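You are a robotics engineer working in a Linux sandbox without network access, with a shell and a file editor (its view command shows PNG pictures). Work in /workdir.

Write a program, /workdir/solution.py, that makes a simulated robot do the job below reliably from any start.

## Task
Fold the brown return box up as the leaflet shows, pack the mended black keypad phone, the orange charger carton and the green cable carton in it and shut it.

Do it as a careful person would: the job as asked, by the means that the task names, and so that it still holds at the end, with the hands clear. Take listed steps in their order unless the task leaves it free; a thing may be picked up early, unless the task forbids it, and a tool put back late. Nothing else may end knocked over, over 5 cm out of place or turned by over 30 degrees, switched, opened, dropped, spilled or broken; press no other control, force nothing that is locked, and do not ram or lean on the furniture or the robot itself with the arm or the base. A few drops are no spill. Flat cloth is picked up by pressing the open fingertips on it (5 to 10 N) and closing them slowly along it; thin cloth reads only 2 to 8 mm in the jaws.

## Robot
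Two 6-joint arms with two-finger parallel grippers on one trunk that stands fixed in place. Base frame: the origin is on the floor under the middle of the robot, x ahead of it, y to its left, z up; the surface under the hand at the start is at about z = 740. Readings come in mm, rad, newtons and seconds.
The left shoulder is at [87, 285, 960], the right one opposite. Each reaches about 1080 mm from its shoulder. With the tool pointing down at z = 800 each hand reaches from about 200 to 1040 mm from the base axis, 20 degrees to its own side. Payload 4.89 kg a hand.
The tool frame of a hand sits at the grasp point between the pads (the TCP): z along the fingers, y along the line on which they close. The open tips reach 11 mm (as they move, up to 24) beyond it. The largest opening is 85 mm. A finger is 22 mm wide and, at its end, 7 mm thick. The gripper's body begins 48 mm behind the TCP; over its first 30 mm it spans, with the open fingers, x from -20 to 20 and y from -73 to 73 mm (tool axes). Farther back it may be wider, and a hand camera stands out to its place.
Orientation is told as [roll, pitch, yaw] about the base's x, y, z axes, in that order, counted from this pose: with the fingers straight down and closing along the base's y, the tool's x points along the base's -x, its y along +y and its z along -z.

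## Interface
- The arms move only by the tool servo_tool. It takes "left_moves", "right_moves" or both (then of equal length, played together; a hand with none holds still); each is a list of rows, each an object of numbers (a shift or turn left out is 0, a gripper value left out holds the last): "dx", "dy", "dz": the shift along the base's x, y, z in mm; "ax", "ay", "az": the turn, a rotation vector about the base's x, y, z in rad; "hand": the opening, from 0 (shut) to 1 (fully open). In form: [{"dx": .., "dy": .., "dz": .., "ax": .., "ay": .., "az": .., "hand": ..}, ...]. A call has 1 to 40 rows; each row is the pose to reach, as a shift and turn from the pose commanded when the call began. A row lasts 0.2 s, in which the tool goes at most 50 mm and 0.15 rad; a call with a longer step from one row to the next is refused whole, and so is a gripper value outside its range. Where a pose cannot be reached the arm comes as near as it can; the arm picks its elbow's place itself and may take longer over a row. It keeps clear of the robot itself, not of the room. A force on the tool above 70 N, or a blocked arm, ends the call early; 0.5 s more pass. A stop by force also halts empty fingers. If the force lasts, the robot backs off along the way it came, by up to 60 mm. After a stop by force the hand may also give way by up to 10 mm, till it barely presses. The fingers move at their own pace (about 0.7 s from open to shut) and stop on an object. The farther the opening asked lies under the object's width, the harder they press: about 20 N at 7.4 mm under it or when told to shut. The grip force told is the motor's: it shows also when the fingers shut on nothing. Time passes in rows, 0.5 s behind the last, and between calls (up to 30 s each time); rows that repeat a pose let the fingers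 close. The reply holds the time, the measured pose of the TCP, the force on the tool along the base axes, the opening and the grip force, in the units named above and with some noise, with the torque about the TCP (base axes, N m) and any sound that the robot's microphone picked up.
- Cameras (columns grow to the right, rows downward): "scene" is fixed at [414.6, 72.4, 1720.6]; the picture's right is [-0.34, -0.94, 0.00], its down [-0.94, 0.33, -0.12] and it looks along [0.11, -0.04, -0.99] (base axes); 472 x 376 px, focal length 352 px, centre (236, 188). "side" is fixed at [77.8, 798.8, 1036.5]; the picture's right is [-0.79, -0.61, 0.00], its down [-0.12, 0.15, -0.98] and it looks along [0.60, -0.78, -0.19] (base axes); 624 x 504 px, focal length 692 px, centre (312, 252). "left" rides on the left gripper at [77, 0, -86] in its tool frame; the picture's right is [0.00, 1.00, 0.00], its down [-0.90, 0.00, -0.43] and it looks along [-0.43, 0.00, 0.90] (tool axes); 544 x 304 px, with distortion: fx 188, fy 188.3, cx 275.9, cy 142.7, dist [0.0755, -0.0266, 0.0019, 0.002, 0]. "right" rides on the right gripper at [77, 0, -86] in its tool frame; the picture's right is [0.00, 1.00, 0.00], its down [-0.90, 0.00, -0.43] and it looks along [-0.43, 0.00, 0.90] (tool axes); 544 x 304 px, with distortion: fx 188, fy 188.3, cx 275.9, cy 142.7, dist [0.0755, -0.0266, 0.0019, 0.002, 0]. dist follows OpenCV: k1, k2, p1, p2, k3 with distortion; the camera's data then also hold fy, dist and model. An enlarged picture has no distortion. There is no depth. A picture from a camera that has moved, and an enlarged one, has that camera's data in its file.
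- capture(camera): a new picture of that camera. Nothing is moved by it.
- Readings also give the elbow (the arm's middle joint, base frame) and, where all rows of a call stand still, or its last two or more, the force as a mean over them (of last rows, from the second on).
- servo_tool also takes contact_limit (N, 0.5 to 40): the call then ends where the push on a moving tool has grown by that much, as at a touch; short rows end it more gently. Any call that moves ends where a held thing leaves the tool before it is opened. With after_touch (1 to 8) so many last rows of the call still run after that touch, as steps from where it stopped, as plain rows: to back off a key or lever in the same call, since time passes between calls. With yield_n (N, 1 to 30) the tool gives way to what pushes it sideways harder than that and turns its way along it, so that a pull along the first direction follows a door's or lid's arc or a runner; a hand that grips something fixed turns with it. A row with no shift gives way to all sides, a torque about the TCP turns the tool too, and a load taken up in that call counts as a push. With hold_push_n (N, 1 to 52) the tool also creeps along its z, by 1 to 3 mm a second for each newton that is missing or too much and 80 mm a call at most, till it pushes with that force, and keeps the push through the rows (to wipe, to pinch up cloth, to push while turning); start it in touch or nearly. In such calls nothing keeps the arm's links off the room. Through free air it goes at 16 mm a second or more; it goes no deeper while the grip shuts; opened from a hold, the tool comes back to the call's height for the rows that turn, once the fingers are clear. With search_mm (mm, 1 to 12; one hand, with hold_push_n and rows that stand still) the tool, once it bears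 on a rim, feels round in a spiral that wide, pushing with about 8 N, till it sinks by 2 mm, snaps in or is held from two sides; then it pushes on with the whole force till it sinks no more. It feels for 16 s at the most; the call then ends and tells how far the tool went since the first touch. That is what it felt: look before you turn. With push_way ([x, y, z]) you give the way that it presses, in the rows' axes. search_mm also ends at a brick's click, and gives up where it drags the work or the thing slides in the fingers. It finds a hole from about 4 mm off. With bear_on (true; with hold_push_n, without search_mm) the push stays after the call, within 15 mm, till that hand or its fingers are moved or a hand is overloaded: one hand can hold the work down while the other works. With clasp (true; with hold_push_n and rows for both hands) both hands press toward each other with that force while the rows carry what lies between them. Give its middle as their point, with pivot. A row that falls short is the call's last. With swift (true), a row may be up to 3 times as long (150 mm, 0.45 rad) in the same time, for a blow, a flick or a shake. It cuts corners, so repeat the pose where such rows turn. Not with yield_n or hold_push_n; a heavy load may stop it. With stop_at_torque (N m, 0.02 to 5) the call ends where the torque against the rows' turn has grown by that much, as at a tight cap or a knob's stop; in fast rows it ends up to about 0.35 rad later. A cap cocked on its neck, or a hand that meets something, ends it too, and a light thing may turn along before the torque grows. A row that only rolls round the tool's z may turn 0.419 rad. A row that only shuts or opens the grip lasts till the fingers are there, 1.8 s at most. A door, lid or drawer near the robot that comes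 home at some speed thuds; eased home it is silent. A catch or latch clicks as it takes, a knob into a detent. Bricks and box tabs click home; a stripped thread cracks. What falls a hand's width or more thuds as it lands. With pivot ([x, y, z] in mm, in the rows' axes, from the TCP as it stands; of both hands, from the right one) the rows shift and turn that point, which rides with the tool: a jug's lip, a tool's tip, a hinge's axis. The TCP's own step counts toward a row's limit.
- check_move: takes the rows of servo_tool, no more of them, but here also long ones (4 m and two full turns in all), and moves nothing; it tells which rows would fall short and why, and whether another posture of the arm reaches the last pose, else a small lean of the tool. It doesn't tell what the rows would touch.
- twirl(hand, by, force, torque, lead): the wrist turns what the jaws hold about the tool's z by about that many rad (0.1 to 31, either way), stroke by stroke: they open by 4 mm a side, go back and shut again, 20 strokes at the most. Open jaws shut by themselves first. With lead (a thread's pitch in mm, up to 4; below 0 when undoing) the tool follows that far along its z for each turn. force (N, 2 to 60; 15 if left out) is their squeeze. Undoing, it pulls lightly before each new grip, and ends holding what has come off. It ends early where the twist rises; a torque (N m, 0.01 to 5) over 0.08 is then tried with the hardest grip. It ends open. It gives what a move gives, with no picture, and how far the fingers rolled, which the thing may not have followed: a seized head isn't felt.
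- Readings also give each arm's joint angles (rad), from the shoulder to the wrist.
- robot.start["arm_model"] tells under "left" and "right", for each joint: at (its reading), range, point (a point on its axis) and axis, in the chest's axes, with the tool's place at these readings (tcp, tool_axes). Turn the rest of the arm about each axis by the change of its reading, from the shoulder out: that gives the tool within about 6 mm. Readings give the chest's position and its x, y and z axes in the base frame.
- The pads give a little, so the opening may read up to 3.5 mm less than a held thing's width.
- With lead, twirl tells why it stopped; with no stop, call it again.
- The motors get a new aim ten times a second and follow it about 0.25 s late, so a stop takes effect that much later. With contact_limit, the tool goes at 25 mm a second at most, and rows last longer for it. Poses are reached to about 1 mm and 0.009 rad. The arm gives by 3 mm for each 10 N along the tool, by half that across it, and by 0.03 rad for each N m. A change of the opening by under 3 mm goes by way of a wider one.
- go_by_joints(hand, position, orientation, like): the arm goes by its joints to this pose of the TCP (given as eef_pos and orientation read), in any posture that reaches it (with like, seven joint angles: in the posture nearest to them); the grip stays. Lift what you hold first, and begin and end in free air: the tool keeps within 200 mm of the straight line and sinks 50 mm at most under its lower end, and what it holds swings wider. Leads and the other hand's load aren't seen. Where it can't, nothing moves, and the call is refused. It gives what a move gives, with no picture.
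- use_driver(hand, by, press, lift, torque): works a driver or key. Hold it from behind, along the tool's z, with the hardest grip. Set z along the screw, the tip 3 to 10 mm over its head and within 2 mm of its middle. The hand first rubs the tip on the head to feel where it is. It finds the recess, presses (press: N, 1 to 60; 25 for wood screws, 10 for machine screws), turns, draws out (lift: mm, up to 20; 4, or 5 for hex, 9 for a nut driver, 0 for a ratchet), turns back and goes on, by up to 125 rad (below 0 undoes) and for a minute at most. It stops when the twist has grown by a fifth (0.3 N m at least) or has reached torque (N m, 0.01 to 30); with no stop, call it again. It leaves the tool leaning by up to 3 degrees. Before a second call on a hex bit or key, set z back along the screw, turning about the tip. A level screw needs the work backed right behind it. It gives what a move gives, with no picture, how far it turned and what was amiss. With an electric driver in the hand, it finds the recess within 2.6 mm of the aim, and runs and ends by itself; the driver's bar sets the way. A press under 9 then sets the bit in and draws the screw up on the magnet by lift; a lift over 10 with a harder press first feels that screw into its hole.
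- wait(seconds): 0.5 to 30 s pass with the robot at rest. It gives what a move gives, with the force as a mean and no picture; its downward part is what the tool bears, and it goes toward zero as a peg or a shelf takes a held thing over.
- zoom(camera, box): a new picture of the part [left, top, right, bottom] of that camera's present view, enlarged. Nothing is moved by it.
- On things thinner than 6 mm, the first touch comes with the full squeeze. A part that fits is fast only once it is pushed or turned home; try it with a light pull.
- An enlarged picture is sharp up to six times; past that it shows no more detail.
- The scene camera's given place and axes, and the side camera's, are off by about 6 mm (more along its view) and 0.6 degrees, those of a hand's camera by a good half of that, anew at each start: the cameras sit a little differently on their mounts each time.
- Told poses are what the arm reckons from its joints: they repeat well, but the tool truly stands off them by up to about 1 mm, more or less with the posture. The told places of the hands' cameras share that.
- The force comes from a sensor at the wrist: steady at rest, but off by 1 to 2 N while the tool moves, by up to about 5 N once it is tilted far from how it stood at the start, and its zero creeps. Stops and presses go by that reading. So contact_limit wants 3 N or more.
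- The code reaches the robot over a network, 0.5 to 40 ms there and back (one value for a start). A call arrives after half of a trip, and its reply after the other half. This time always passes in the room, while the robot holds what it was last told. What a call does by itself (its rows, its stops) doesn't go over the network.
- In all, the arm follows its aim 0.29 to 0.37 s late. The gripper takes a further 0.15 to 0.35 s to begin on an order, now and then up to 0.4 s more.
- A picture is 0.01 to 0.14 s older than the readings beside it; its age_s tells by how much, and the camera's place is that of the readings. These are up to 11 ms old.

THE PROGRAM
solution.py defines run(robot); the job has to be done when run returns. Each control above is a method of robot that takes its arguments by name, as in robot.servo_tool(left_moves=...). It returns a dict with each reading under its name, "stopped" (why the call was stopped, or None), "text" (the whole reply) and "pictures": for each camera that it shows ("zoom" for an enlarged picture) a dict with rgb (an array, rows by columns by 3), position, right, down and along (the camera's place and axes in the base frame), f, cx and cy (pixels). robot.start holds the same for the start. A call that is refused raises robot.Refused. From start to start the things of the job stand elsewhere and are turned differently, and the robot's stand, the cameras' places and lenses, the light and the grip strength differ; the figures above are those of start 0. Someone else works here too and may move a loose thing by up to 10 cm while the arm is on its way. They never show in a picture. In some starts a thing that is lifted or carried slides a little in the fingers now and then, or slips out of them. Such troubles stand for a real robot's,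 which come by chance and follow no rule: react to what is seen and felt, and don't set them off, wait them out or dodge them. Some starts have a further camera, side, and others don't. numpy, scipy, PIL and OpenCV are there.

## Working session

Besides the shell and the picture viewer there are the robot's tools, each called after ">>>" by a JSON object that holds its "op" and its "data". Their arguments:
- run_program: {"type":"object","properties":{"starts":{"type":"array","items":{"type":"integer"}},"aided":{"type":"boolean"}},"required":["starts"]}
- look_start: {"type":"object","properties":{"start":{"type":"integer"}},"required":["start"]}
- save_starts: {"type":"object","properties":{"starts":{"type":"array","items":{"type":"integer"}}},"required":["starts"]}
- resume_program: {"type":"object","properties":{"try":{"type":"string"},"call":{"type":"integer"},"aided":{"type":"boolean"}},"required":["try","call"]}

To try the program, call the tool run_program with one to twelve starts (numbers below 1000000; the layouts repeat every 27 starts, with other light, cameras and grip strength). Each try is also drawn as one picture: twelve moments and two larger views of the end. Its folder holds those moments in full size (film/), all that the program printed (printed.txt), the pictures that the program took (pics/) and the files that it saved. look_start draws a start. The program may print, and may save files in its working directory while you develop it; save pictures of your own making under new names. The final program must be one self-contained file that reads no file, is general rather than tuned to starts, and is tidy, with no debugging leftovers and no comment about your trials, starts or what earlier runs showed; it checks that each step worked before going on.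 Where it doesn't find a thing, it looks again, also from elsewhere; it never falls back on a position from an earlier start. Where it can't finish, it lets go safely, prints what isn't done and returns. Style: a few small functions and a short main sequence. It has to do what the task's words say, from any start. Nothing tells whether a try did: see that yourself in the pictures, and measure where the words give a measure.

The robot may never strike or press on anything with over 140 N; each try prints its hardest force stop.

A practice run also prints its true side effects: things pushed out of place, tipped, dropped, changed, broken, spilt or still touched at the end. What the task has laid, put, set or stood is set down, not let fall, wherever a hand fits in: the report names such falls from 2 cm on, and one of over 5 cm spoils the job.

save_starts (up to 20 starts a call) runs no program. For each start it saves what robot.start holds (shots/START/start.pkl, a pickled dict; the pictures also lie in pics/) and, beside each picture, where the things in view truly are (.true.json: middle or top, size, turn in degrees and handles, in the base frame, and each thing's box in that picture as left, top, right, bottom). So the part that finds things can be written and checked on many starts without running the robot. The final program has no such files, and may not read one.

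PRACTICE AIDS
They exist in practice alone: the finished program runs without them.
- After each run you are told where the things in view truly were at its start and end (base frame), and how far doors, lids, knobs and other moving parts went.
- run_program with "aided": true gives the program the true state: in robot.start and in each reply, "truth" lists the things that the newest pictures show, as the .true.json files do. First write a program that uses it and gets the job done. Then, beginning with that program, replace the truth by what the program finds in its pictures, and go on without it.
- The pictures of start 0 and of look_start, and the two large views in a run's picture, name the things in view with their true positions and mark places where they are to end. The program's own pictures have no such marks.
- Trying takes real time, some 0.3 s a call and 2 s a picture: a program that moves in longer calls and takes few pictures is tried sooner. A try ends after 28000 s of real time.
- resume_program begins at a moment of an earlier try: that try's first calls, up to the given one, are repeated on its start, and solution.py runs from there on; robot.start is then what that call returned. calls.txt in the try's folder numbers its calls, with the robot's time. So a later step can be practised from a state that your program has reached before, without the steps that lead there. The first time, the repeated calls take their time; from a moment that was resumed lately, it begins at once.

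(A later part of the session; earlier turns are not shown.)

>>> {"op": "run_program", "data": {"starts": [219,224,226,228,230,232,233,235,236,237,238,239]}}

```text
start 219: the program ran to its end; ended at 532 s after 321 calls; force stops 0; side effects: none; picture: runs/086_start219/film.png
truly, at the start (base frame, mm): brown return box middle [645.0, 106.0, 741.0], turned 85.0 degrees; mended black keypad phone middle [521.0, -132.0, 748.0], turned 93.0 degrees; brown return box inside top [643.0, 106.0, 743.0], turned 85.0 degrees; orange charger carton middle [641.0, -161.0, 752.0], turned 127.0 degrees; green cable carton middle [779.0, -156.0, 749.0], turned -4.0 degrees; brown return box right back ear middle [571.0, 233.0, 741.0], turned to 0.0 degrees (shut 90.0, open 0.0); brown return box back wall middle [560.0, 113.0, 741.0], turned to -0.0 degrees (shut 90.0, open 0.0); brown return box right side middle [655.0, 226.0, 741.0], turned to 0.0 degrees (shut 90.0, open 0.0); brown return box right lid wing middle [487.0, 229.0, 741.0], turned to 0.0 degrees (shut 90.0, open 0.0); brown return box lid middle [480.0, 120.0, 741.0], turned to -0.0 degrees (shut 90.0, open 0.0); brown return box front wall middle [730.0, 99.0, 741.0], turned to -0.0 degrees (shut 90.0, open 0.0); brown return box right front ear middle [742.0, 218.0, 741.0], turned to -0.0 degrees (shut 90.0, open 0.0); yellow polishing cloth middle [453.0, -422.0, 760.0], its own corners [[527.0, -371.0, 741.0], [510.0, -464.0, 743.0], [388.0, -498.0, 741.0], [474.0, -359.0, 750.0]], 24% lying open; brown return box wall top middle [757.0, 97.0, 741.0], turned to -0.0 degrees (shut 90.0, open 0.0); green bench cloth middle [674.0, -426.0, 765.0], its own corners [[594.0, -411.0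, 755.0], [591.0, -486.0, 745.0], [638.0, -469.0, 767.0], [699.0, -316.0, 741.0]], 22% lying open; brown return box left back ear middle [551.0, -6.0, 741.0], turned to 0.0 degrees (shut 90.0, open 0.0)
truly, at the end (base frame, mm): brown return box middle [460.0, 134.0, 741.0], turned -88.0 degrees; mended black keypad phone middle [485.0, 164.0, 751.0], turned -178.0 degrees; brown return box inside top [462.0, 134.0, 743.0], turned -88.0 degrees; orange charger carton middle [465.0, 84.0, 755.0], turned 93.0 degrees; green cable carton middle [436.0, 158.0, 752.0], turned 2.0 degrees; brown return box left lid wing middle [461.0, 226.0, 771.0], turned to 91.8 degrees (shut 90.0, open 0.0); brown return box right lid wing middle [468.0, 43.0, 771.0], turned to 90.0 degrees (shut 90.0, open 0.0); brown return box left side middle [456.0, 231.0, 765.0], turned to 90.4 degrees (shut 90.0, open 0.0); brown return box right side middle [464.0, 38.0, 765.0], turned to 90.4 degrees (shut 90.0, open 0.0); brown return box lid middle [467.0, 135.0, 788.0], turned to 92.7 degrees (shut 90.0, open 0.0); brown return box left back ear middle [515.0, 207.0, 765.0], turned to 89.4 degrees (shut 90.0, open 0.0); brown return box right front ear middle [405.0, 65.0, 765.0], turned to 89.6 degrees (shut 90.0, open 0.0); brown return box left front ear middle [399.0, 199.0, 765.0], turned to 89.6 degrees (shut 90.0, open 0.0); brown return box right back ear middle [522.0, 67.0, 765.0], turned to 89.4 degrees (shut 90.0, open 0.0); brown return box wall top middle [402.0, 132.0, 789.0], turned to 86.9 degrees (shut 90.0, open 0.0); brown return box lid flap middle [410.0, 132.0, 769.0], turned to 86.9 degrees (shut 90.0, open 0.0)
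truly, parts that move: brown return box right back ear turns from 90 (shut) to 0 (open) degrees: 0 at the start, -69.4 to 172 on the way, 89.4 at the end; brown return box back wall turns from 90 (shut) to 0 (open) degrees: -0 at the start, -0.3 to 90.5 on the way, 87.3 at the end; brown return box right side turns from 90 (shut) to 0 (open) degrees: 0 at the start, 0 to 158 on the way, 90.4 at the end; brown return box right lid wing turns from 90 (shut) to 0 (open) degrees: 0 at the start, 0 to 158.7 on the way, 90 at the end; brown return box lid turns from 90 (shut) to 0 (open) degrees: -0 at the start, -0.1 to 92.7 on the way, 92.7 at the end; brown return box front wall turns from 90 (shut) to 0 (open) degrees: -0 at the start, -0.1 to 90.6 on the way, 89.4 at the end; brown return box right front ear turns from 90 (shut) to 0 (open) degrees: -0 at the start, -69.5 to 166.1 on the way, 89.6 at the end; brown return box wall top turns from 90 (shut) to 0 (open) degrees: -0 at the start, -0 to 98.5 on the way, 86.9 at the end
the box is folded, packed and shut

start 224: the program ran to its end; ended at 500 s after 302 calls; force stops 0; side effects: none; picture: runs/086_start224/film.png
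truly, at the start (base frame, mm): brown return box middle [627.0, 10.0, 741.0], turned -156.0 degrees; mended black keypad phone middle [471.0, -195.0, 748.0], turned -172.0 degrees; brown return box inside top [627.0, 9.0, 743.0], turned -156.0 degrees; orange charger carton middle [565.0, -313.0, 752.0], turned -147.0 degrees; green cable carton middle [684.0, -317.0, 749.0], turned 14.0 degrees; brown return box front wall middle [592.0, 89.0, 741.0], turned to -0.0 degrees (shut 90.0, open 0.0); brown return box wall top middle [582.0, 113.0, 741.0], turned to -0.0 degrees (shut 90.0, open 0.0); brown return box left front ear middle [701.0, 139.0, 741.0], turned to -0.0 degrees (shut 90.0, open 0.0); brown return box left side middle [737.0, 59.0, 741.0], turned to 0.0 degrees (shut 90.0, open 0.0); brown return box inner wall middle [571.0, 137.0, 741.0], turned to -0.0 degrees (shut 90.0, open 0.0); brown return box back wall middle [661.0, -68.0, 741.0], turned to -0.0 degrees (shut 90.0, open 0.0); brown return box left back ear middle [770.0, -19.0, 741.0], turned to 0.0 degrees (shut 90.0, open 0.0); brown return box right front ear middle [482.0, 42.0, 741.0], turned to -0.0 degrees (shut 90.0, open 0.0); brown return box right side middle [516.0, -38.0, 741.0], turned to 0.0 degrees (shut 90.0, open 0.0); brown return box right back ear middle [551.0, -115.0, 741.0], turned to 0.0 degrees (shut 90.0, open 0.0); brown return box lid middle [693.0, -141.0, 741.0], turned to -0.0 degrees (shut 90.0, open 0.0)
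truly, at the end (base frame, mm): brown return box middle [475.0, 35.0, 741.0], turned -87.0 degrees; mended black keypad phone middle [499.0, 65.0, 751.0], turned 2.0 degrees; brown return box inside top [477.0, 35.0, 743.0], turned -87.0 degrees; orange charger carton middle [479.0, -16.0, 755.0], turned -88.0 degrees; green cable carton middle [450.0, 58.0, 752.0], turned 2.0 degrees; brown return box left lid wing middle [475.0, 127.0, 772.0], turned to 90.2 degrees (shut 90.0, open 0.0); brown return box right lid wing middle [484.0, -57.0, 772.0], turned to 90.9 degrees (shut 90.0, open 0.0); brown return box right side middle [480.0, -62.0, 765.0], turned to 90.4 degrees (shut 90.0, open 0.0); brown return box left side middle [471.0, 131.0, 765.0], turned to 90.4 degrees (shut 90.0, open 0.0); brown return box lid middle [482.0, 35.0, 789.0], turned to 92.1 degrees (shut 90.0, open 0.0); brown return box left back ear middle [530.0, 107.0, 765.0], turned to 89.4 degrees (shut 90.0, open 0.0); brown return box right front ear middle [420.0, -35.0, 765.0], turned to 89.6 degrees (shut 90.0, open 0.0); brown return box right back ear middle [537.0, -32.0, 765.0], turned to 89.4 degrees (shut 90.0, open 0.0); brown return box left front ear middle [414.0, 99.0, 765.0], turned to 89.6 degrees (shut 90.0, open 0.0); brown return box wall top middle [417.0, 32.0, 789.0], turned to 88.1 degrees (shut 90.0, open 0.0); brown return box lid flap middle [425.0, 32.0, 771.0], turned to 87.4 degrees (shut 90.0, open 0.0)
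truly, parts that move: brown return box front wall turns from 90 (shut) to 0 (open) degrees: -0 at the start, -0 to 90.6 on the way, 89.4 at the end; brown return box wall top turns from 90 (shut) to 0 (open) degrees: -0 at the start, -0 to 98.5 on the way, 88.1 at the end; brown return box left front ear turns from 90 (shut) to 0 (open) degrees: -0 at the start, -70.6 to 164.2 on the way, 89.6 at the end; brown return box left side turns from 90 (shut) to 0 (open) degrees: 0 at the start, 0 to 158.4 on the way, 90.4 at the end; brown return box inner wall turns from 90 (shut) to 0 (open) degrees: -0 at the start, -0 to 109 on the way, 91.1 at the end; brown return box back wall turns from 90 (shut) to 0 (open) degrees: -0 at the start, -0.3 to 90.5 on the way, 87.2 at the end; brown return box left back ear turns from 90 (shut) to 0 (open) degrees: 0 at the start, -70.6 to 170.5 on the way, 89.4 at the end; brown return box right front ear turns from 90 (shut) to 0 (open) degrees: -0 at the start, -71.6 to 165.2 on the way, 89.6 at the end
the box is folded, packed and shut

start 226: the program ran to its end; ended at 538 s after 318 calls; force stops 0; side effects: none; picture: runs/086_start226/film.png
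truly, at the start (base frame, mm): brown return box middle [491.0, 146.0, 741.0], turned 28.0 degrees; mended black keypad phone middle [553.0, -93.0, 748.0], turned -156.0 degrees; brown return box inside top [490.0, 148.0, 743.0], turned 28.0 degrees; orange charger carton middle [372.0, -65.0, 752.0], turned 21.0 degrees; green cable carton middle [638.0, -105.0, 749.0], turned -3.0 degrees; brown return box right lid wing middle [509.0, 346.0, 741.0], turned to 0.0 degrees (shut 90.0, open 0.0); brown return box right back ear middle [557.0, 277.0, 741.0], turned to 0.0 degrees (shut 90.0, open 0.0); brown return box lid middle [414.0, 292.0, 741.0], turned to -0.0 degrees (shut 90.0, open 0.0); brown return box back wall middle [451.0, 222.0, 741.0], turned to -0.0 degrees (shut 90.0, open 0.0); brown return box right side middle [597.0, 202.0, 741.0], turned to 0.0 degrees (shut 90.0, open 0.0); green bench cloth middle [574.0, -326.0, 765.0], its own corners [[494.0, -311.0, 755.0], [491.0, -386.0, 745.0], [538.0, -369.0, 767.0], [599.0, -216.0, 741.0]], 22% lying open; brown return box lid flap middle [379.0, 359.0, 741.0], turned to 0.0 degrees (shut 90.0, open 0.0); brown return box right front ear middle [638.0, 125.0, 741.0], turned to -0.0 degrees (shut 90.0, open 0.0); brown return box left lid wing middle [316.0, 244.0, 741.0], turned to 0.0 degrees (shut 90.0, open 0.0); brown return box left back ear middle [345.0, 165.0, 741.0], turned to 0.0 degrees (shut 90.0, open 0.0); brown return box front wall middle [531.0, 71.0, 741.0], turned to -0.0 degrees (shut 90.0, open 0.0)
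truly, at the end (base frame, mm): brown return box middle [417.0, 221.0, 741.0], turned -88.0 degrees; mended black keypad phone middle [441.0, 251.0, 751.0], turned 2.0 degrees; brown return box inside top [419.0, 221.0, 743.0], turned -88.0 degrees; orange charger carton middle [421.0, 171.0, 755.0], turned 91.0 degrees; green cable carton middle [392.0, 244.0, 752.0], turned 2.0 degrees; brown return box left lid wing middle [418.0, 312.0, 771.0], turned to 93.0 degrees (shut 90.0, open 0.0); brown return box right lid wing middle [425.0, 130.0, 771.0], turned to 91.1 degrees (shut 90.0, open 0.0); brown return box left side middle [413.0, 317.0, 765.0], turned to 90.0 degrees (shut 90.0, open 0.0); brown return box right side middle [421.0, 124.0, 765.0], turned to 89.9 degrees (shut 90.0, open 0.0); brown return box lid middle [424.0, 221.0, 789.0], turned to 92.5 degrees (shut 90.0, open 0.0); brown return box left back ear middle [473.0, 293.0, 765.0], turned to 89.4 degrees (shut 90.0, open 0.0); brown return box right front ear middle [361.0, 151.0, 765.0], turned to 89.6 degrees (shut 90.0, open 0.0); brown return box right back ear middle [478.0, 153.0, 765.0], turned to 89.4 degrees (shut 90.0, open 0.0); brown return box left front ear middle [356.0, 286.0, 765.0], turned to 89.6 degrees (shut 90.0, open 0.0); brown return box wall top middle [359.0, 219.0, 789.0], turned to 87.4 degrees (shut 90.0, open 0.0); brown return box lid flap middle [367.0, 219.0, 770.0], turned to 87.0 degrees (shut 90.0, open 0.0)
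truly, parts that move: brown return box right lid wing turns from 90 (shut) to 0 (open) degrees: 0 at the start, 0 to 159.7 on the way, 91.1 at the end; brown return box right back ear turns from 90 (shut) to 0 (open) degrees: 0 at the start, -70.2 to 172 on the way, 89.4 at the end; brown return box lid turns from 90 (shut) to 0 (open) degrees: -0 at the start, -0.2 to 92.5 on the way, 92.5 at the end; brown return box back wall turns from 90 (shut) to 0 (open) degrees: -0 at the start, -0.2 to 90.5 on the way, 87.3 at the end; brown return box right side turns from 90 (shut) to 0 (open) degrees: 0 at the start, 0 to 158.3 on the way, 89.9 at the end; brown return box lid flap turns from 90 (shut) to 0 (open) degrees: 0 at the start, 0 to 119.5 on the way, 87 at the end; brown return box right front ear turns from 90 (shut) to 0 (open) degrees: -0 at the start, -70.3 to 166.6 on the way, 89.6 at the end; brown return box left lid wing turns from 90 (shut) to 0 (open) degrees: 0 at the start, 0 to 163.4 on the way, 93 at the end
the box is folded, packed and shut

start 228: the program ran to its end; ended at 550 s after 334 calls; force stops 0; side effects: none; picture: runs/086_start228/film.png
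truly, at the start (base frame, mm): brown return box middle [502.0, -34.0, 741.0], turned 17.0 degrees; mended black keypad phone middle [696.0, -201.0, 748.0], turned 23.0 degrees; brown return box inside top [502.0, -32.0, 743.0], turned 17.0 degrees; orange charger carton middle [583.0, -275.0, 752.0], turned -32.0 degrees; green cable carton middle [754.0, -318.0, 749.0], turned 83.0 degrees; brown return box right lid wing middle [558.0, 159.0, 741.0], turned to 0.0 degrees (shut 90.0, open 0.0); brown return box right back ear middle [592.0, 82.0, 741.0], turned to 0.0 degrees (shut 90.0, open 0.0); brown return box lid middle [454.0, 125.0, 741.0], turned to 0.0 degrees (shut 90.0, open 0.0); brown return box back wall middle [478.0, 48.0, 741.0], turned to -0.0 degrees (shut 90.0, open 0.0); brown return box right side middle [617.0, 1.0, 741.0], turned to 0.0 degrees (shut 90.0, open 0.0); brown return box lid flap middle [432.0, 197.0, 741.0], turned to 0.0 degrees (shut 90.0, open 0.0); brown return box left lid wing middle [349.0, 95.0, 741.0], turned to 0.0 degrees (shut 90.0, open 0.0); yellow polishing cloth middle [453.0, -522.0, 760.0], its own corners [[528.0, -471.0, 741.0], [510.0, -563.0, 743.0], [388.0, -597.0, 741.0], [475.0, -459.0, 750.0]], 24% lying open; brown return box left back ear middle [363.0, 13.0, 741.0], turned to 0.0 degrees (shut 90.0, open 0.0); brown return box right front ear middle [643.0, -82.0, 741.0], turned to -0.0 degrees (shut 90.0, open 0.0); brown return box front wall middle [527.0, -115.0, 741.0], turned to -0.0 degrees (shut 90.0, open 0.0)
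truly, at the end (base frame, mm): brown return box middle [457.0, 35.0, 741.0], turned -88.0 degrees; mended black keypad phone middle [481.0, 64.0, 751.0], turned -178.0 degrees; brown return box inside top [459.0, 35.0, 743.0], turned -88.0 degrees; orange charger carton middle [460.0, -15.0, 755.0], turned -88.0 degrees; green cable carton middle [433.0, 58.0, 752.0], turned 2.0 degrees; brown return box left lid wing middle [458.0, 126.0, 772.0], turned to 91.0 degrees (shut 90.0, open 0.0); brown return box right lid wing middle [464.0, -57.0, 772.0], turned to 91.9 degrees (shut 90.0, open 0.0); brown return box right side middle [460.0, -62.0, 765.0], turned to 90.3 degrees (shut 90.0, open 0.0); brown return box left side middle [453.0, 131.0, 765.0], turned to 90.3 degrees (shut 90.0, open 0.0); brown return box lid middle [464.0, 35.0, 789.0], turned to 91.9 degrees (shut 90.0, open 0.0); brown return box left back ear middle [513.0, 107.0, 765.0], turned to 89.4 degrees (shut 90.0, open 0.0); brown return box right front ear middle [401.0, -35.0, 765.0], turned to 89.6 degrees (shut 90.0, open 0.0); brown return box right back ear middle [518.0, -33.0, 765.0], turned to 89.4 degrees (shut 90.0, open 0.0); brown return box left front ear middle [396.0, 100.0, 765.0], turned to 89.6 degrees (shut 90.0, open 0.0); brown return box wall top middle [398.0, 33.0, 789.0], turned to 88.1 degrees (shut 90.0, open 0.0); brown return box lid flap middle [407.0, 33.0, 771.0], turned to 87.6 degrees (shut 90.0, open 0.0)
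truly, parts that move: brown return box right lid wing turns from 90 (shut) to 0 (open) degrees: 0 at the start, 0 to 161.9 on the way, 91.9 at the end; brown return box right back ear turns from 90 (shut) to 0 (open) degrees: 0 at the start, -72 to 172 on the way, 89.4 at the end; brown return box lid turns from 90 (shut) to 0 (open) degrees: 0 at the start, -0.2 to 91.9 on the way, 91.9 at the end; brown return box back wall turns from 90 (shut) to 0 (open) degrees: -0 at the start, -0.2 to 90.5 on the way, 87.2 at the end; brown return box right side turns from 90 (shut) to 0 (open) degrees: 0 at the start, 0 to 158.9 on the way, 90.3 at the end; brown return box lid flap turns from 90 (shut) to 0 (open) degrees: 0 at the start, 0 to 118 on the way, 87.6 at the end; brown return box left lid wing turns from 90 (shut) to 0 (open) degrees: 0 at the start, 0 to 160.1 on the way, 91 at the end; brown return box left back ear turns from 90 (shut) to 0 (open) degrees: 0 at the start, -71.6 to 169.6 on the way, 89.4 at the end
trouble: the phone wasn't gripped
the box is folded, packed and shut

start 230: the program ran to its end; ended at 502 s after 302 calls; force stops 0; side effects: none; picture: runs/086_start230/film.png
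truly, at the start (base frame, mm): brown return box middle [418.0, 168.0, 741.0], turned -36.0 degrees; mended black keypad phone middle [350.0, -219.0, 748.0], turned -180.0 degrees; brown return box inside top [419.0, 170.0, 743.0], turned -36.0 degrees; orange charger carton middle [372.0, -48.0, 752.0], turned -3.0 degrees; green cable carton middle [462.0, -153.0, 749.0], turned 136.0 degrees; brown return box lid flap middle [558.0, 364.0, 741.0], turned to 0.0 degrees (shut 90.0, open 0.0); green bench cloth middle [574.0, -426.0, 765.0], its own corners [[494.0, -411.0, 755.0], [491.0, -486.0, 745.0], [538.0, -469.0, 767.0], [599.0, -316.0, 741.0]], 22% lying open; brown return box right lid wing middle [604.0, 241.0, 741.0], turned to 0.0 degrees (shut 90.0, open 0.0); brown return box lid middle [514.0, 303.0, 741.0], turned to 0.0 degrees (shut 90.0, open 0.0); brown return box left lid wing middle [427.0, 369.0, 741.0], turned to 0.0 degrees (shut 90.0, open 0.0); brown return box back wall middle [467.0, 238.0, 741.0], turned to 0.0 degrees (shut 90.0, open 0.0); brown return box right back ear middle [565.0, 167.0, 741.0], turned to 0.0 degrees (shut 90.0, open 0.0); teal port panel middle [557.0, 587.0, 760.0], turned -90.0 degrees; black torch panel middle [557.0, 635.0, 760.0], turned -90.0 degrees; brown return box left back ear middle [370.0, 307.0, 741.0], turned to 0.0 degrees (shut 90.0, open 0.0); yellow polishing cloth middle [353.0, -422.0, 760.0], its own corners [[427.0, -371.0, 741.0], [410.0, -464.0, 743.0], [288.0, -498.0, 741.0], [374.0, -359.0, 750.0]], 24% lying open
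truly, at the end (base frame, mm): brown return box middle [421.0, 135.0, 741.0], turned -87.0 degrees; mended black keypad phone middle [445.0, 163.0, 751.0], turned 2.0 degrees; brown return box inside top [422.0, 135.0, 743.0], turned -87.0 degrees; orange charger carton middle [426.0, 84.0, 755.0], turned -86.0 degrees; green cable carton middle [397.0, 158.0, 752.0], turned -177.0 degrees; brown return box left lid wing middle [421.0, 226.0, 771.0], turned to 91.5 degrees (shut 90.0, open 0.0); brown return box right lid wing middle [429.0, 43.0, 771.0], turned to 91.1 degrees (shut 90.0, open 0.0); brown return box left side middle [416.0, 231.0, 765.0], turned to 90.4 degrees (shut 90.0, open 0.0); brown return box right side middle [425.0, 38.0, 765.0], turned to 90.4 degrees (shut 90.0, open 0.0); brown return box lid middle [428.0, 135.0, 788.0], turned to 92.7 degrees (shut 90.0, open 0.0); brown return box left back ear middle [476.0, 207.0, 765.0], turned to 89.4 degrees (shut 90.0, open 0.0); brown return box right front ear middle [365.0, 65.0, 765.0], turned to 89.6 degrees (shut 90.0, open 0.0); brown return box left front ear middle [359.0, 199.0, 765.0], turned to 89.6 degrees (shut 90.0, open 0.0); brown return box right back ear middle [482.0, 67.0, 765.0], turned to 89.4 degrees (shut 90.0, open 0.0); brown return box wall top middle [362.0, 132.0, 789.0], turned to 88.5 degrees (shut 90.0, open 0.0); brown return box lid flap middle [370.0, 132.0, 769.0], turned to 86.8 degrees (shut 90.0, open 0.0)
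truly, parts that move: brown return box lid flap turns from 90 (shut) to 0 (open) degrees: 0 at the start, 0 to 118.6 on the way, 86.8 at the end; brown return box right lid wing turns from 90 (shut) to 0 (open) degrees: 0 at the start, 0 to 160.6 on the way, 91.1 at the end; brown return box lid turns from 90 (shut) to 0 (open) degrees: 0 at the start, -0.1 to 92.7 on the way, 92.7 at the end; brown return box left lid wing turns from 90 (shut) to 0 (open) degrees: 0 at the start, 0 to 161.7 on the way, 91.5 at the end; brown return box back wall turns from 90 (shut) to 0 (open) degrees: 0 at the start, -0.3 to 90.5 on the way, 87.3 at the end; brown return box right back ear turns from 90 (shut) to 0 (open) degrees: 0 at the start, -71.8 to 171.1 on the way, 89.4 at the end; brown return box left back ear turns from 90 (shut) to 0 (open) degrees: 0 at the start, -74.7 to 171.1 on the way, 89.4 at the end; brown return box right side turns from 90 (shut) to 0 (open) degrees: 0 at the start, 0 to 158.8 on the way, 90.4 at the end
the box is folded, packed and shut

start 232: the program ran to its end; ended at 524 s after 327 calls; force stops 0; side effects: none; picture: runs/086_start232/film.png
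truly, at the start (base frame, mm): brown return box middle [418.0, 132.0, 741.0], turned -35.0 degrees; mended black keypad phone middle [599.0, -192.0, 748.0], turned -78.0 degrees; brown return box inside top [419.0, 133.0, 743.0], turned -35.0 degrees; orange charger carton middle [352.0, -88.0, 752.0], turned -123.0 degrees; green cable carton middle [564.0, -51.0, 749.0], turned 140.0 degrees; brown return box right lid wing middle [603.0, 207.0, 741.0], turned to 0.0 degrees (shut 90.0, open 0.0); box folding leaflet middle [771.0, 80.0, 873.0], turned -93.0 degrees; brown return box lid middle [512.0, 268.0, 741.0], turned to 0.0 degrees (shut 90.0, open 0.0); brown return box right back ear middle [564.0, 133.0, 741.0], turned to 0.0 degrees (shut 90.0, open 0.0); brown return box lid flap middle [555.0, 330.0, 741.0], turned to 0.0 degrees (shut 90.0, open 0.0); brown return box back wall middle [466.0, 202.0, 741.0], turned to 0.0 degrees (shut 90.0, open 0.0); brown return box right side middle [516.0, 63.0, 741.0], turned to 0.0 degrees (shut 90.0, open 0.0); green bench cloth middle [524.0, -426.0, 765.0], its own corners [[444.0, -411.0, 755.0], [441.0, -486.0, 745.0], [488.0, -469.0, 767.0], [549.0, -316.0, 741.0]], 22% lying open; brown return box left lid wing middle [424.0, 332.0, 741.0], turned to 0.0 degrees (shut 90.0, open 0.0); brown return box left back ear middle [368.0, 270.0, 741.0], turned to 0.0 degrees (shut 90.0, open 0.0); brown return box right front ear middle [466.0, -8.0, 741.0], turned to -0.0 degrees (shut 90.0, open 0.0)
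truly, at the end (base frame, mm): brown return box middle [360.0, 133.0, 741.0], turned -88.0 degrees; mended black keypad phone middle [384.0, 165.0, 751.0], turned 2.0 degrees; brown return box inside top [362.0, 133.0, 743.0], turned -88.0 degrees; orange charger carton middle [365.0, 84.0, 755.0], turned -87.0 degrees; green cable carton middle [335.0, 157.0, 752.0], turned -178.0 degrees; brown return box left lid wing middle [361.0, 225.0, 771.0], turned to 91.4 degrees (shut 90.0, open 0.0); brown return box right lid wing middle [369.0, 41.0, 771.0], turned to 90.4 degrees (shut 90.0, open 0.0); brown return box left side middle [356.0, 229.0, 765.0], turned to 90.1 degrees (shut 90.0, open 0.0); brown return box right side middle [364.0, 37.0, 765.0], turned to 90.1 degrees (shut 90.0, open 0.0); brown return box lid middle [368.0, 133.0, 789.0], turned to 92.5 degrees (shut 90.0, open 0.0); brown return box left back ear middle [416.0, 205.0, 765.0], turned to 89.4 degrees (shut 90.0, open 0.0); brown return box right front ear middle [305.0, 63.0, 765.0], turned to 89.6 degrees (shut 90.0, open 0.0); brown return box left front ear middle [299.0, 198.0, 765.0], turned to 89.6 degrees (shut 90.0, open 0.0); brown return box right back ear middle [422.0, 66.0, 765.0], turned to 89.4 degrees (shut 90.0, open 0.0); brown return box wall top middle [302.0, 131.0, 789.0], turned to 87.9 degrees (shut 90.0, open 0.0); brown return box lid flap middle [310.0, 131.0, 770.0], turned to 87.0 degrees (shut 90.0, open 0.0)
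truly, parts that move: brown return box right lid wing turns from 90 (shut) to 0 (open) degrees: 0 at the start, 0 to 159 on the way, 90.4 at the end; brown return box lid turns from 90 (shut) to 0 (open) degrees: 0 at the start, -0.1 to 92.5 on the way, 92.5 at the end; brown return box right back ear turns from 90 (shut) to 0 (open) degrees: 0 at the start, -71.3 to 170.6 on the way, 89.4 at the end; brown return box lid flap turns from 90 (shut) to 0 (open) degrees: 0 at the start, 0 to 119.8 on the way, 87 at the end; brown return box back wall turns from 90 (shut) to 0 (open) degrees: 0 at the start, -0.3 to 90.5 on the way, 87.3 at the end; brown return box right side turns from 90 (shut) to 0 (open) degrees: 0 at the start, 0 to 158.6 on the way, 90.1 at the end; brown return box left lid wing turns from 90 (shut) to 0 (open) degrees: 0 at the start, 0 to 161.1 on the way, 91.4 at the end; brown return box left back ear turns from 90 (shut) to 0 (open) degrees: 0 at the start, -73.2 to 170.4 on the way, 89.4 at the end
trouble: the phone wasn't gripped
the box is folded, packed and shut

start 233: the program ran to its end; ended at 526 s after 321 calls; force stops 0; side effects: none; picture: runs/086_start233/film.png
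truly, at the start (base frame, mm): brown return box middle [559.0, 204.0, 741.0], turned 116.0 degrees; mended black keypad phone middle [458.0, -139.0, 748.0], turned -157.0 degrees; brown return box inside top [558.0, 203.0, 743.0], turned 116.0 degrees; orange charger carton middle [546.0, -104.0, 752.0], turned 174.0 degrees; green cable carton middle [667.0, -9.0, 749.0], turned 17.0 degrees; brown return box front wall middle [636.0, 241.0, 741.0], turned to -0.0 degrees (shut 90.0, open 0.0); brown return box wall top middle [660.0, 253.0, 741.0], turned to -0.0 degrees (shut 90.0, open 0.0); brown return box right front ear middle [586.0, 350.0, 741.0], turned to -0.0 degrees (shut 90.0, open 0.0); brown return box inner wall middle [684.0, 264.0, 741.0], turned to 0.0 degrees (shut 90.0, open 0.0); brown return box right side middle [507.0, 312.0, 741.0], turned to 0.0 degrees (shut 90.0, open 0.0); brown return box left front ear middle [690.0, 134.0, 741.0], turned to -0.0 degrees (shut 90.0, open 0.0); brown return box back wall middle [483.0, 167.0, 741.0], turned to -0.0 degrees (shut 90.0, open 0.0); brown return box right back ear middle [431.0, 275.0, 741.0], turned to 0.0 degrees (shut 90.0, open 0.0); brown return box left side middle [612.0, 96.0, 741.0], turned to 0.0 degrees (shut 90.0, open 0.0); brown return box left back ear middle [535.0, 59.0, 741.0], turned to 0.0 degrees (shut 90.0, open 0.0); brown return box lid middle [411.0, 132.0, 741.0], turned to 0.0 degrees (shut 90.0, open 0.0)
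truly, at the end (base frame, mm): brown return box middle [458.0, 184.0, 741.0], turned -87.0 degrees; mended black keypad phone middle [483.0, 214.0, 751.0], turned 3.0 degrees; brown return box inside top [460.0, 184.0, 743.0], turned -87.0 degrees; orange charger carton middle [463.0, 133.0, 755.0], turned 92.0 degrees; green cable carton middle [434.0, 208.0, 752.0], turned 2.0 degrees; brown return box left lid wing middle [458.0, 275.0, 771.0], turned to 91.6 degrees (shut 90.0, open 0.0); brown return box right lid wing middle [467.0, 92.0, 771.0], turned to 91.0 degrees (shut 90.0, open 0.0); brown return box left side middle [454.0, 280.0, 765.0], turned to 90.4 degrees (shut 90.0, open 0.0); brown return box right side middle [462.0, 87.0, 765.0], turned to 90.3 degrees (shut 90.0, open 0.0); brown return box lid middle [465.0, 184.0, 789.0], turned to 92.7 degrees (shut 90.0, open 0.0); brown return box left back ear middle [513.0, 256.0, 765.0], turned to 89.4 degrees (shut 90.0, open 0.0); brown return box right front ear middle [403.0, 114.0, 765.0], turned to 89.6 degrees (shut 90.0, open 0.0); brown return box left front ear middle [397.0, 248.0, 765.0], turned to 89.6 degrees (shut 90.0, open 0.0); brown return box right back ear middle [520.0, 117.0, 765.0], turned to 89.4 degrees (shut 90.0, open 0.0); brown return box wall top middle [400.0, 181.0, 789.0], turned to 87.8 degrees (shut 90.0, open 0.0); brown return box lid flap middle [408.0, 181.0, 769.0], turned to 86.9 degrees (shut 90.0, open 0.0)
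truly, parts that move: brown return box front wall turns from 90 (shut) to 0 (open) degrees: -0 at the start, -0.1 to 90.6 on the way, 89.4 at the end; brown return box wall top turns from 90 (shut) to 0 (open) degrees: -0 at the start, -0 to 98.5 on the way, 87.8 at the end; brown return box right front ear turns from 90 (shut) to 0 (open) degrees: -0 at the start, -71.4 to 167.3 on the way, 89.6 at the end; brown return box inner wall turns from 90 (shut) to 0 (open) degrees: 0 at the start, 0 to 108.7 on the way, 91.4 at the end; brown return box right side turns from 90 (shut) to 0 (open) degrees: 0 at the start, 0 to 158.7 on the way, 90.3 at the end; brown return box left front ear turns from 90 (shut) to 0 (open) degrees: -0 at the start, -73 to 165.1 on the way, 89.6 at the end; brown return box back wall turns from 90 (shut) to 0 (open) degrees: -0 at the start, -0.2 to 90.5 on the way, 87.3 at the end; brown return box right back ear turns from 90 (shut) to 0 (open) degrees: 0 at the start, -71.3 to 169.3 on the way, 89.4 at the end
the box is folded, packed and shut

start 235: the program ran to its end; ended at 468 s after 288 calls; force stops 0; side effects: none; picture: runs/086_start235/film.png
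truly, at the start (base frame, mm): brown return box middle [334.0, 181.0, 741.0], turned -86.0 degrees; mended black keypad phone middle [463.0, -78.0, 748.0], turned -87.0 degrees; brown return box inside top [336.0, 181.0, 743.0], turned -86.0 degrees; orange charger carton middle [356.0, -49.0, 752.0], turned -34.0 degrees; green cable carton middle [575.0, -94.0, 749.0], turned 37.0 degrees; brown return box left lid wing middle [493.0, 303.0, 741.0], turned to 0.0 degrees (shut 90.0, open 0.0); brown return box lid flap middle [574.0, 200.0, 741.0], turned to 0.0 degrees (shut 90.0, open 0.0); green bench cloth middle [524.0, -326.0, 765.0], its own corners [[444.0, -311.0, 755.0], [441.0, -386.0, 745.0], [488.0, -369.0, 767.0], [549.0, -216.0, 741.0]], 22% lying open; brown return box lid middle [499.0, 194.0, 741.0], turned to -0.0 degrees (shut 90.0, open 0.0); brown return box left back ear middle [409.0, 307.0, 741.0], turned to 0.0 degrees (shut 90.0, open 0.0); brown return box back wall middle [419.0, 188.0, 741.0], turned to -0.0 degrees (shut 90.0, open 0.0); brown return box right lid wing middle [510.0, 85.0, 741.0], turned to 0.0 degrees (shut 90.0, open 0.0); box folding leaflet middle [799.0, 136.0, 873.0], turned -90.0 degrees; brown return box left side middle [325.0, 301.0, 741.0], turned to 0.0 degrees (shut 90.0, open 0.0); brown return box right back ear middle [428.0, 68.0, 741.0], turned to 0.0 degrees (shut 90.0, open 0.0); small white spray middle [468.0, -505.0, 798.0], turned -90.0 degrees
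truly, at the end (base frame, mm): brown return box middle [390.0, 220.0, 741.0], turned -88.0 degrees; mended black keypad phone middle [414.0, 251.0, 751.0], turned 2.0 degrees; brown return box inside top [392.0, 220.0, 743.0], turned -88.0 degrees; orange charger carton middle [394.0, 169.0, 755.0], turned -87.0 degrees; green cable carton middle [366.0, 245.0, 752.0], turned 1.0 degrees; brown return box right lid wing middle [398.0, 128.0, 772.0], turned to 90.4 degrees (shut 90.0, open 0.0); brown return box left lid wing middle [391.0, 311.0, 772.0], turned to 90.8 degrees (shut 90.0, open 0.0); brown return box right side middle [394.0, 123.0, 765.0], turned to 90.0 degrees (shut 90.0, open 0.0); brown return box left side middle [386.0, 316.0, 765.0], turned to 90.3 degrees (shut 90.0, open 0.0); brown return box lid middle [397.0, 220.0, 789.0], turned to 92.1 degrees (shut 90.0, open 0.0); brown return box left back ear middle [446.0, 292.0, 765.0], turned to 89.4 degrees (shut 90.0, open 0.0); brown return box right front ear middle [334.0, 150.0, 765.0], turned to 89.6 degrees (shut 90.0, open 0.0); brown return box right back ear middle [451.0, 152.0, 765.0], turned to 89.4 degrees (shut 90.0, open 0.0); brown return box left front ear middle [329.0, 285.0, 765.0], turned to 89.6 degrees (shut 90.0, open 0.0); brown return box wall top middle [331.0, 217.0, 789.0], turned to 87.5 degrees (shut 90.0, open 0.0); brown return box lid flap middle [340.0, 218.0, 771.0], turned to 87.4 degrees (shut 90.0, open 0.0)
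truly, parts that move: brown return box left lid wing turns from 90 (shut) to 0 (open) degrees: 0 at the start, 0 to 160.2 on the way, 90.8 at the end; brown return box lid flap turns from 90 (shut) to 0 (open) degrees: 0 at the start, 0 to 117.7 on the way, 87.4 at the end; brown return box lid turns from 90 (shut) to 0 (open) degrees: -0 at the start, -0.2 to 92.1 on the way, 92.1 at the end; brown return box left back ear turns from 90 (shut) to 0 (open) degrees: 0 at the start, -73.9 to 171.2 on the way, 89.4 at the end; brown return box back wall turns from 90 (shut) to 0 (open) degrees: -0 at the start, -0.2 to 90.5 on the way, 87.2 at the end; brown return box right lid wing turns from 90 (shut) to 0 (open) degrees: 0 at the start, 0 to 159.2 on the way, 90.4 at the end; brown return box left side turns from 90 (shut) to 0 (open) degrees: 0 at the start, 0 to 159.5 on the way, 90.3 at the end; brown return box right back ear turns from 90 (shut) to 0 (open) degrees: 0 at the start, -72.4 to 172 on the way, 89.4 at the end
the box is folded, packed and shut

start 236: the program ran to its end; ended at 551 s after 331 calls; force stops 0; side effects: none; picture: runs/086_start236/film.png
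truly, at the start (base frame, mm): brown return box middle [610.0, 211.0, 741.0], turned 50.0 degrees; mended black keypad phone middle [430.0, 82.0, 748.0], turned 29.0 degrees; brown return box inside top [609.0, 212.0, 743.0], turned 50.0 degrees; orange charger carton middle [687.0, -79.0, 752.0], turned -9.0 degrees; green cable carton middle [549.0, -10.0, 749.0], turned 117.0 degrees; brown return box left front ear middle [601.0, 63.0, 741.0], turned to -0.0 degrees (shut 90.0, open 0.0); brown return box right back ear middle [621.0, 358.0, 741.0], turned to 0.0 degrees (shut 90.0, open 0.0); brown return box right lid wing middle [550.0, 403.0, 741.0], turned to 0.0 degrees (shut 90.0, open 0.0); brown return box right side middle [687.0, 304.0, 741.0], turned to 0.0 degrees (shut 90.0, open 0.0); brown return box left side middle [534.0, 119.0, 741.0], turned to 0.0 degrees (shut 90.0, open 0.0); yellow polishing cloth middle [453.0, -322.0, 760.0], its own corners [[527.0, -271.0, 741.0], [510.0, -364.0, 743.0], [388.0, -398.0, 741.0], [474.0, -259.0, 750.0]], 24% lying open; green bench cloth middle [674.0, -326.0, 765.0], its own corners [[594.0, -311.0, 755.0], [591.0, -386.0, 745.0], [638.0, -369.0, 767.0], [699.0, -216.0, 741.0]], 22% lying open; brown return box back wall middle [544.0, 266.0, 741.0], turned to -0.0 degrees (shut 90.0, open 0.0); brown return box lid middle [483.0, 317.0, 741.0], turned to 0.0 degrees (shut 90.0, open 0.0); brown return box lid flap middle [425.0, 365.0, 741.0], turned to -0.0 degrees (shut 90.0, open 0.0); brown return box inner wall middle [717.0, 123.0, 741.0], turned to 0.0 degrees (shut 90.0, open 0.0)
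truly, at the end (base frame, mm): brown return box middle [453.0, 220.0, 741.0], turned -88.0 degrees; mended black keypad phone middle [476.0, 251.0, 751.0], turned -178.0 degrees; brown return box inside top [455.0, 220.0, 743.0], turned -88.0 degrees; orange charger carton middle [458.0, 169.0, 755.0], turned -87.0 degrees; green cable carton middle [428.0, 244.0, 752.0], turned -178.0 degrees; brown return box left lid wing middle [454.0, 311.0, 771.0], turned to 92.0 degrees (shut 90.0, open 0.0); brown return box right lid wing middle [461.0, 128.0, 771.0], turned to 89.6 degrees (shut 90.0, open 0.0); brown return box left side middle [449.0, 316.0, 765.0], turned to 90.1 degrees (shut 90.0, open 0.0); brown return box right side middle [457.0, 123.0, 765.0], turned to 90.3 degrees (shut 90.0, open 0.0); brown return box lid middle [460.0, 220.0, 789.0], turned to 92.5 degrees (shut 90.0, open 0.0); brown return box left back ear middle [509.0, 292.0, 765.0], turned to 89.4 degrees (shut 90.0, open 0.0); brown return box right front ear middle [398.0, 150.0, 765.0], turned to 89.6 degrees (shut 90.0, open 0.0); brown return box left front ear middle [392.0, 285.0, 765.0], turned to 89.6 degrees (shut 90.0, open 0.0); brown return box right back ear middle [514.0, 152.0, 765.0], turned to 89.4 degrees (shut 90.0, open 0.0); brown return box wall top middle [395.0, 217.0, 789.0], turned to 85.6 degrees (shut 90.0, open 0.0); brown return box lid flap middle [403.0, 218.0, 770.0], turned to 87.0 degrees (shut 90.0, open 0.0)
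truly, parts that move: brown return box left front ear turns from 90 (shut) to 0 (open) degrees: -0 at the start, -73.7 to 161.4 on the way, 89.6 at the end; brown return box right back ear turns from 90 (shut) to 0 (open) degrees: 0 at the start, -67.4 to 172 on the way, 89.4 at the end; brown return box right lid wing turns from 90 (shut) to 0 (open) degrees: 0 at the start, 0 to 157.2 on the way, 89.6 at the end; brown return box right side turns from 90 (shut) to 0 (open) degrees: 0 at the start, 0 to 157.5 on the way, 90.3 at the end; brown return box left side turns from 90 (shut) to 0 (open) degrees: 0 at the start, 0 to 159.4 on the way, 90.1 at the end; brown return box back wall turns from 90 (shut) to 0 (open) degrees: -0 at the start, -0.2 to 90.5 on the way, 87.3 at the end; brown return box lid turns from 90 (shut) to 0 (open) degrees: 0 at the start, -0.2 to 92.5 on the way, 92.5 at the end; brown return box lid flap turns from 90 (shut) to 0 (open) degrees: -0 at the start, -0 to 121.9 on the way, 87 at the end
the box is folded, packed and shut

start 237: the program ran to its end; ended at 499 s after 301 calls; force stops 0; side effects: none; picture: runs/086_start237/film.png
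truly, at the start (base frame, mm): brown return box middle [599.0, -10.0, 741.0], turned -69.0 degrees; mended black keypad phone middle [586.0, -218.0, 748.0], turned 78.0 degrees; brown return box inside top [601.0, -9.0, 743.0], turned -69.0 degrees; orange charger carton middle [586.0, -330.0, 752.0], turned 15.0 degrees; green cable carton middle [687.0, -307.0, 749.0], turned -54.0 degrees; brown return box left back ear middle [634.0, 133.0, 741.0], turned to 0.0 degrees (shut 90.0, open 0.0); brown return box left side middle [555.0, 102.0, 741.0], turned to 0.0 degrees (shut 90.0, open 0.0); brown return box left lid wing middle [716.0, 153.0, 741.0], turned to 0.0 degrees (shut 90.0, open 0.0); brown return box back wall middle [679.0, 21.0, 741.0], turned to -0.0 degrees (shut 90.0, open 0.0); brown return box lid middle [753.0, 51.0, 741.0], turned to -0.0 degrees (shut 90.0, open 0.0); yellow polishing cloth middle [503.0, -522.0, 760.0], its own corners [[578.0, -471.0, 741.0], [560.0, -563.0, 743.0], [438.0, -597.0, 741.0], [525.0, -459.0, 750.0]], 24% lying open; brown return box left front ear middle [474.0, 70.0, 741.0], turned to -0.0 degrees (shut 90.0, open 0.0); brown return box front wall middle [520.0, -41.0, 741.0], turned to -0.0 degrees (shut 90.0, open 0.0); brown return box lid flap middle [823.0, 78.0, 741.0], turned to 0.0 degrees (shut 90.0, open 0.0); brown return box wall top middle [495.0, -51.0, 741.0], turned to -0.0 degrees (shut 90.0, open 0.0); brown return box right back ear middle [722.0, -90.0, 741.0], turned to 0.0 degrees (shut 90.0, open 0.0)
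truly, at the end (base frame, mm): brown return box middle [510.0, 35.0, 741.0], turned -88.0 degrees; mended black keypad phone middle [535.0, 64.0, 751.0], turned -178.0 degrees; brown return box inside top [512.0, 35.0, 743.0], turned -88.0 degrees; orange charger carton middle [516.0, -17.0, 755.0], turned 91.0 degrees; green cable carton middle [485.0, 59.0, 752.0], turned 3.0 degrees; brown return box left lid wing middle [511.0, 126.0, 772.0], turned to 91.6 degrees (shut 90.0, open 0.0); brown return box right lid wing middle [518.0, -56.0, 772.0], turned to 92.0 degrees (shut 90.0, open 0.0); brown return box right side middle [514.0, -61.0, 765.0], turned to 90.3 degrees (shut 90.0, open 0.0); brown return box left side middle [506.0, 131.0, 765.0], turned to 90.4 degrees (shut 90.0, open 0.0); brown return box lid middle [517.0, 35.0, 789.0], turned to 92.2 degrees (shut 90.0, open 0.0); brown return box right front ear middle [455.0, -35.0, 765.0], turned to 89.6 degrees (shut 90.0, open 0.0); brown return box left back ear middle [566.0, 107.0, 765.0], turned to 89.4 degrees (shut 90.0, open 0.0); brown return box left front ear middle [449.0, 100.0, 765.0], turned to 89.6 degrees (shut 90.0, open 0.0); brown return box right back ear middle [572.0, -33.0, 765.0], turned to 89.4 degrees (shut 90.0, open 0.0); brown return box wall top middle [452.0, 32.0, 789.0], turned to 88.0 degrees (shut 90.0, open 0.0); brown return box lid flap middle [460.0, 33.0, 770.0], turned to 87.3 degrees (shut 90.0, open 0.0)
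truly, parts that move: brown return box left back ear turns from 90 (shut) to 0 (open) degrees: 0 at the start, -73 to 171.1 on the way, 89.4 at the end; brown return box left side turns from 90 (shut) to 0 (open) degrees: 0 at the start, 0 to 159.2 on the way, 90.4 at the end; brown return box left lid wing turns from 90 (shut) to 0 (open) degrees: 0 at the start, 0 to 161.3 on the way, 91.6 at the end; brown return box back wall turns from 90 (shut) to 0 (open) degrees: -0 at the start, -0.2 to 90.6 on the way, 87.3 at the end; brown return box lid turns from 90 (shut) to 0 (open) degrees: -0 at the start, -0.2 to 92.2 on the way, 92.2 at the end; brown return box left front ear turns from 90 (shut) to 0 (open) degrees: -0 at the start, -73.1 to 163.6 on the way, 89.6 at the end; brown return box front wall turns from 90 (shut) to 0 (open) degrees: -0 at the start, -0.1 to 90.6 on the way, 89.4 at the end; brown return box lid flap turns from 90 (shut) to 0 (open) degrees: 0 at the start, 0 to 120.6 on the way, 87.3 at the end
the box is folded, packed and shut

start 238: the program ran to its end; ended at 532 s after 331 calls; force stops 0; side effects: none; picture: runs/086_start238/film.png
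truly, at the start (base frame, mm): brown return box middle [443.0, 115.0, 741.0], turned -82.0 degrees; mended black keypad phone middle [595.0, -110.0, 748.0], turned 179.0 degrees; brown return box inside top [445.0, 115.0, 743.0], turned -82.0 degrees; orange charger carton middle [454.0, -89.0, 752.0], turned -91.0 degrees; green cable carton middle [708.0, -137.0, 749.0], turned -129.0 degrees; green bench cloth middle [674.0, -376.0, 765.0], its own corners [[594.0, -361.0, 755.0], [591.0, -436.0, 745.0], [638.0, -419.0, 767.0], [699.0, -266.0, 741.0]], 22% lying open; brown return box left back ear middle [511.0, 245.0, 741.0], turned to 0.0 degrees (shut 90.0, open 0.0); brown return box back wall middle [528.0, 126.0, 741.0], turned to -0.0 degrees (shut 90.0, open 0.0); brown return box left lid wing middle [595.0, 245.0, 741.0], turned to 0.0 degrees (shut 90.0, open 0.0); brown return box left side middle [427.0, 234.0, 741.0], turned to 0.0 degrees (shut 90.0, open 0.0); brown return box lid middle [607.0, 137.0, 741.0], turned to -0.0 degrees (shut 90.0, open 0.0); yellow polishing cloth middle [453.0, -372.0, 760.0], its own corners [[527.0, -321.0, 741.0], [510.0, -414.0, 743.0], [388.0, -448.0, 741.0], [474.0, -309.0, 750.0]], 24% lying open; brown return box right back ear middle [543.0, 7.0, 741.0], turned to 0.0 degrees (shut 90.0, open 0.0); brown return box lid flap middle [682.0, 147.0, 741.0], turned to 0.0 degrees (shut 90.0, open 0.0); brown return box right lid wing middle [624.0, 29.0, 741.0], turned to 0.0 degrees (shut 90.0, open 0.0); brown return box left front ear middle [341.0, 222.0, 741.0], turned to -0.0 degrees (shut 90.0, open 0.0)
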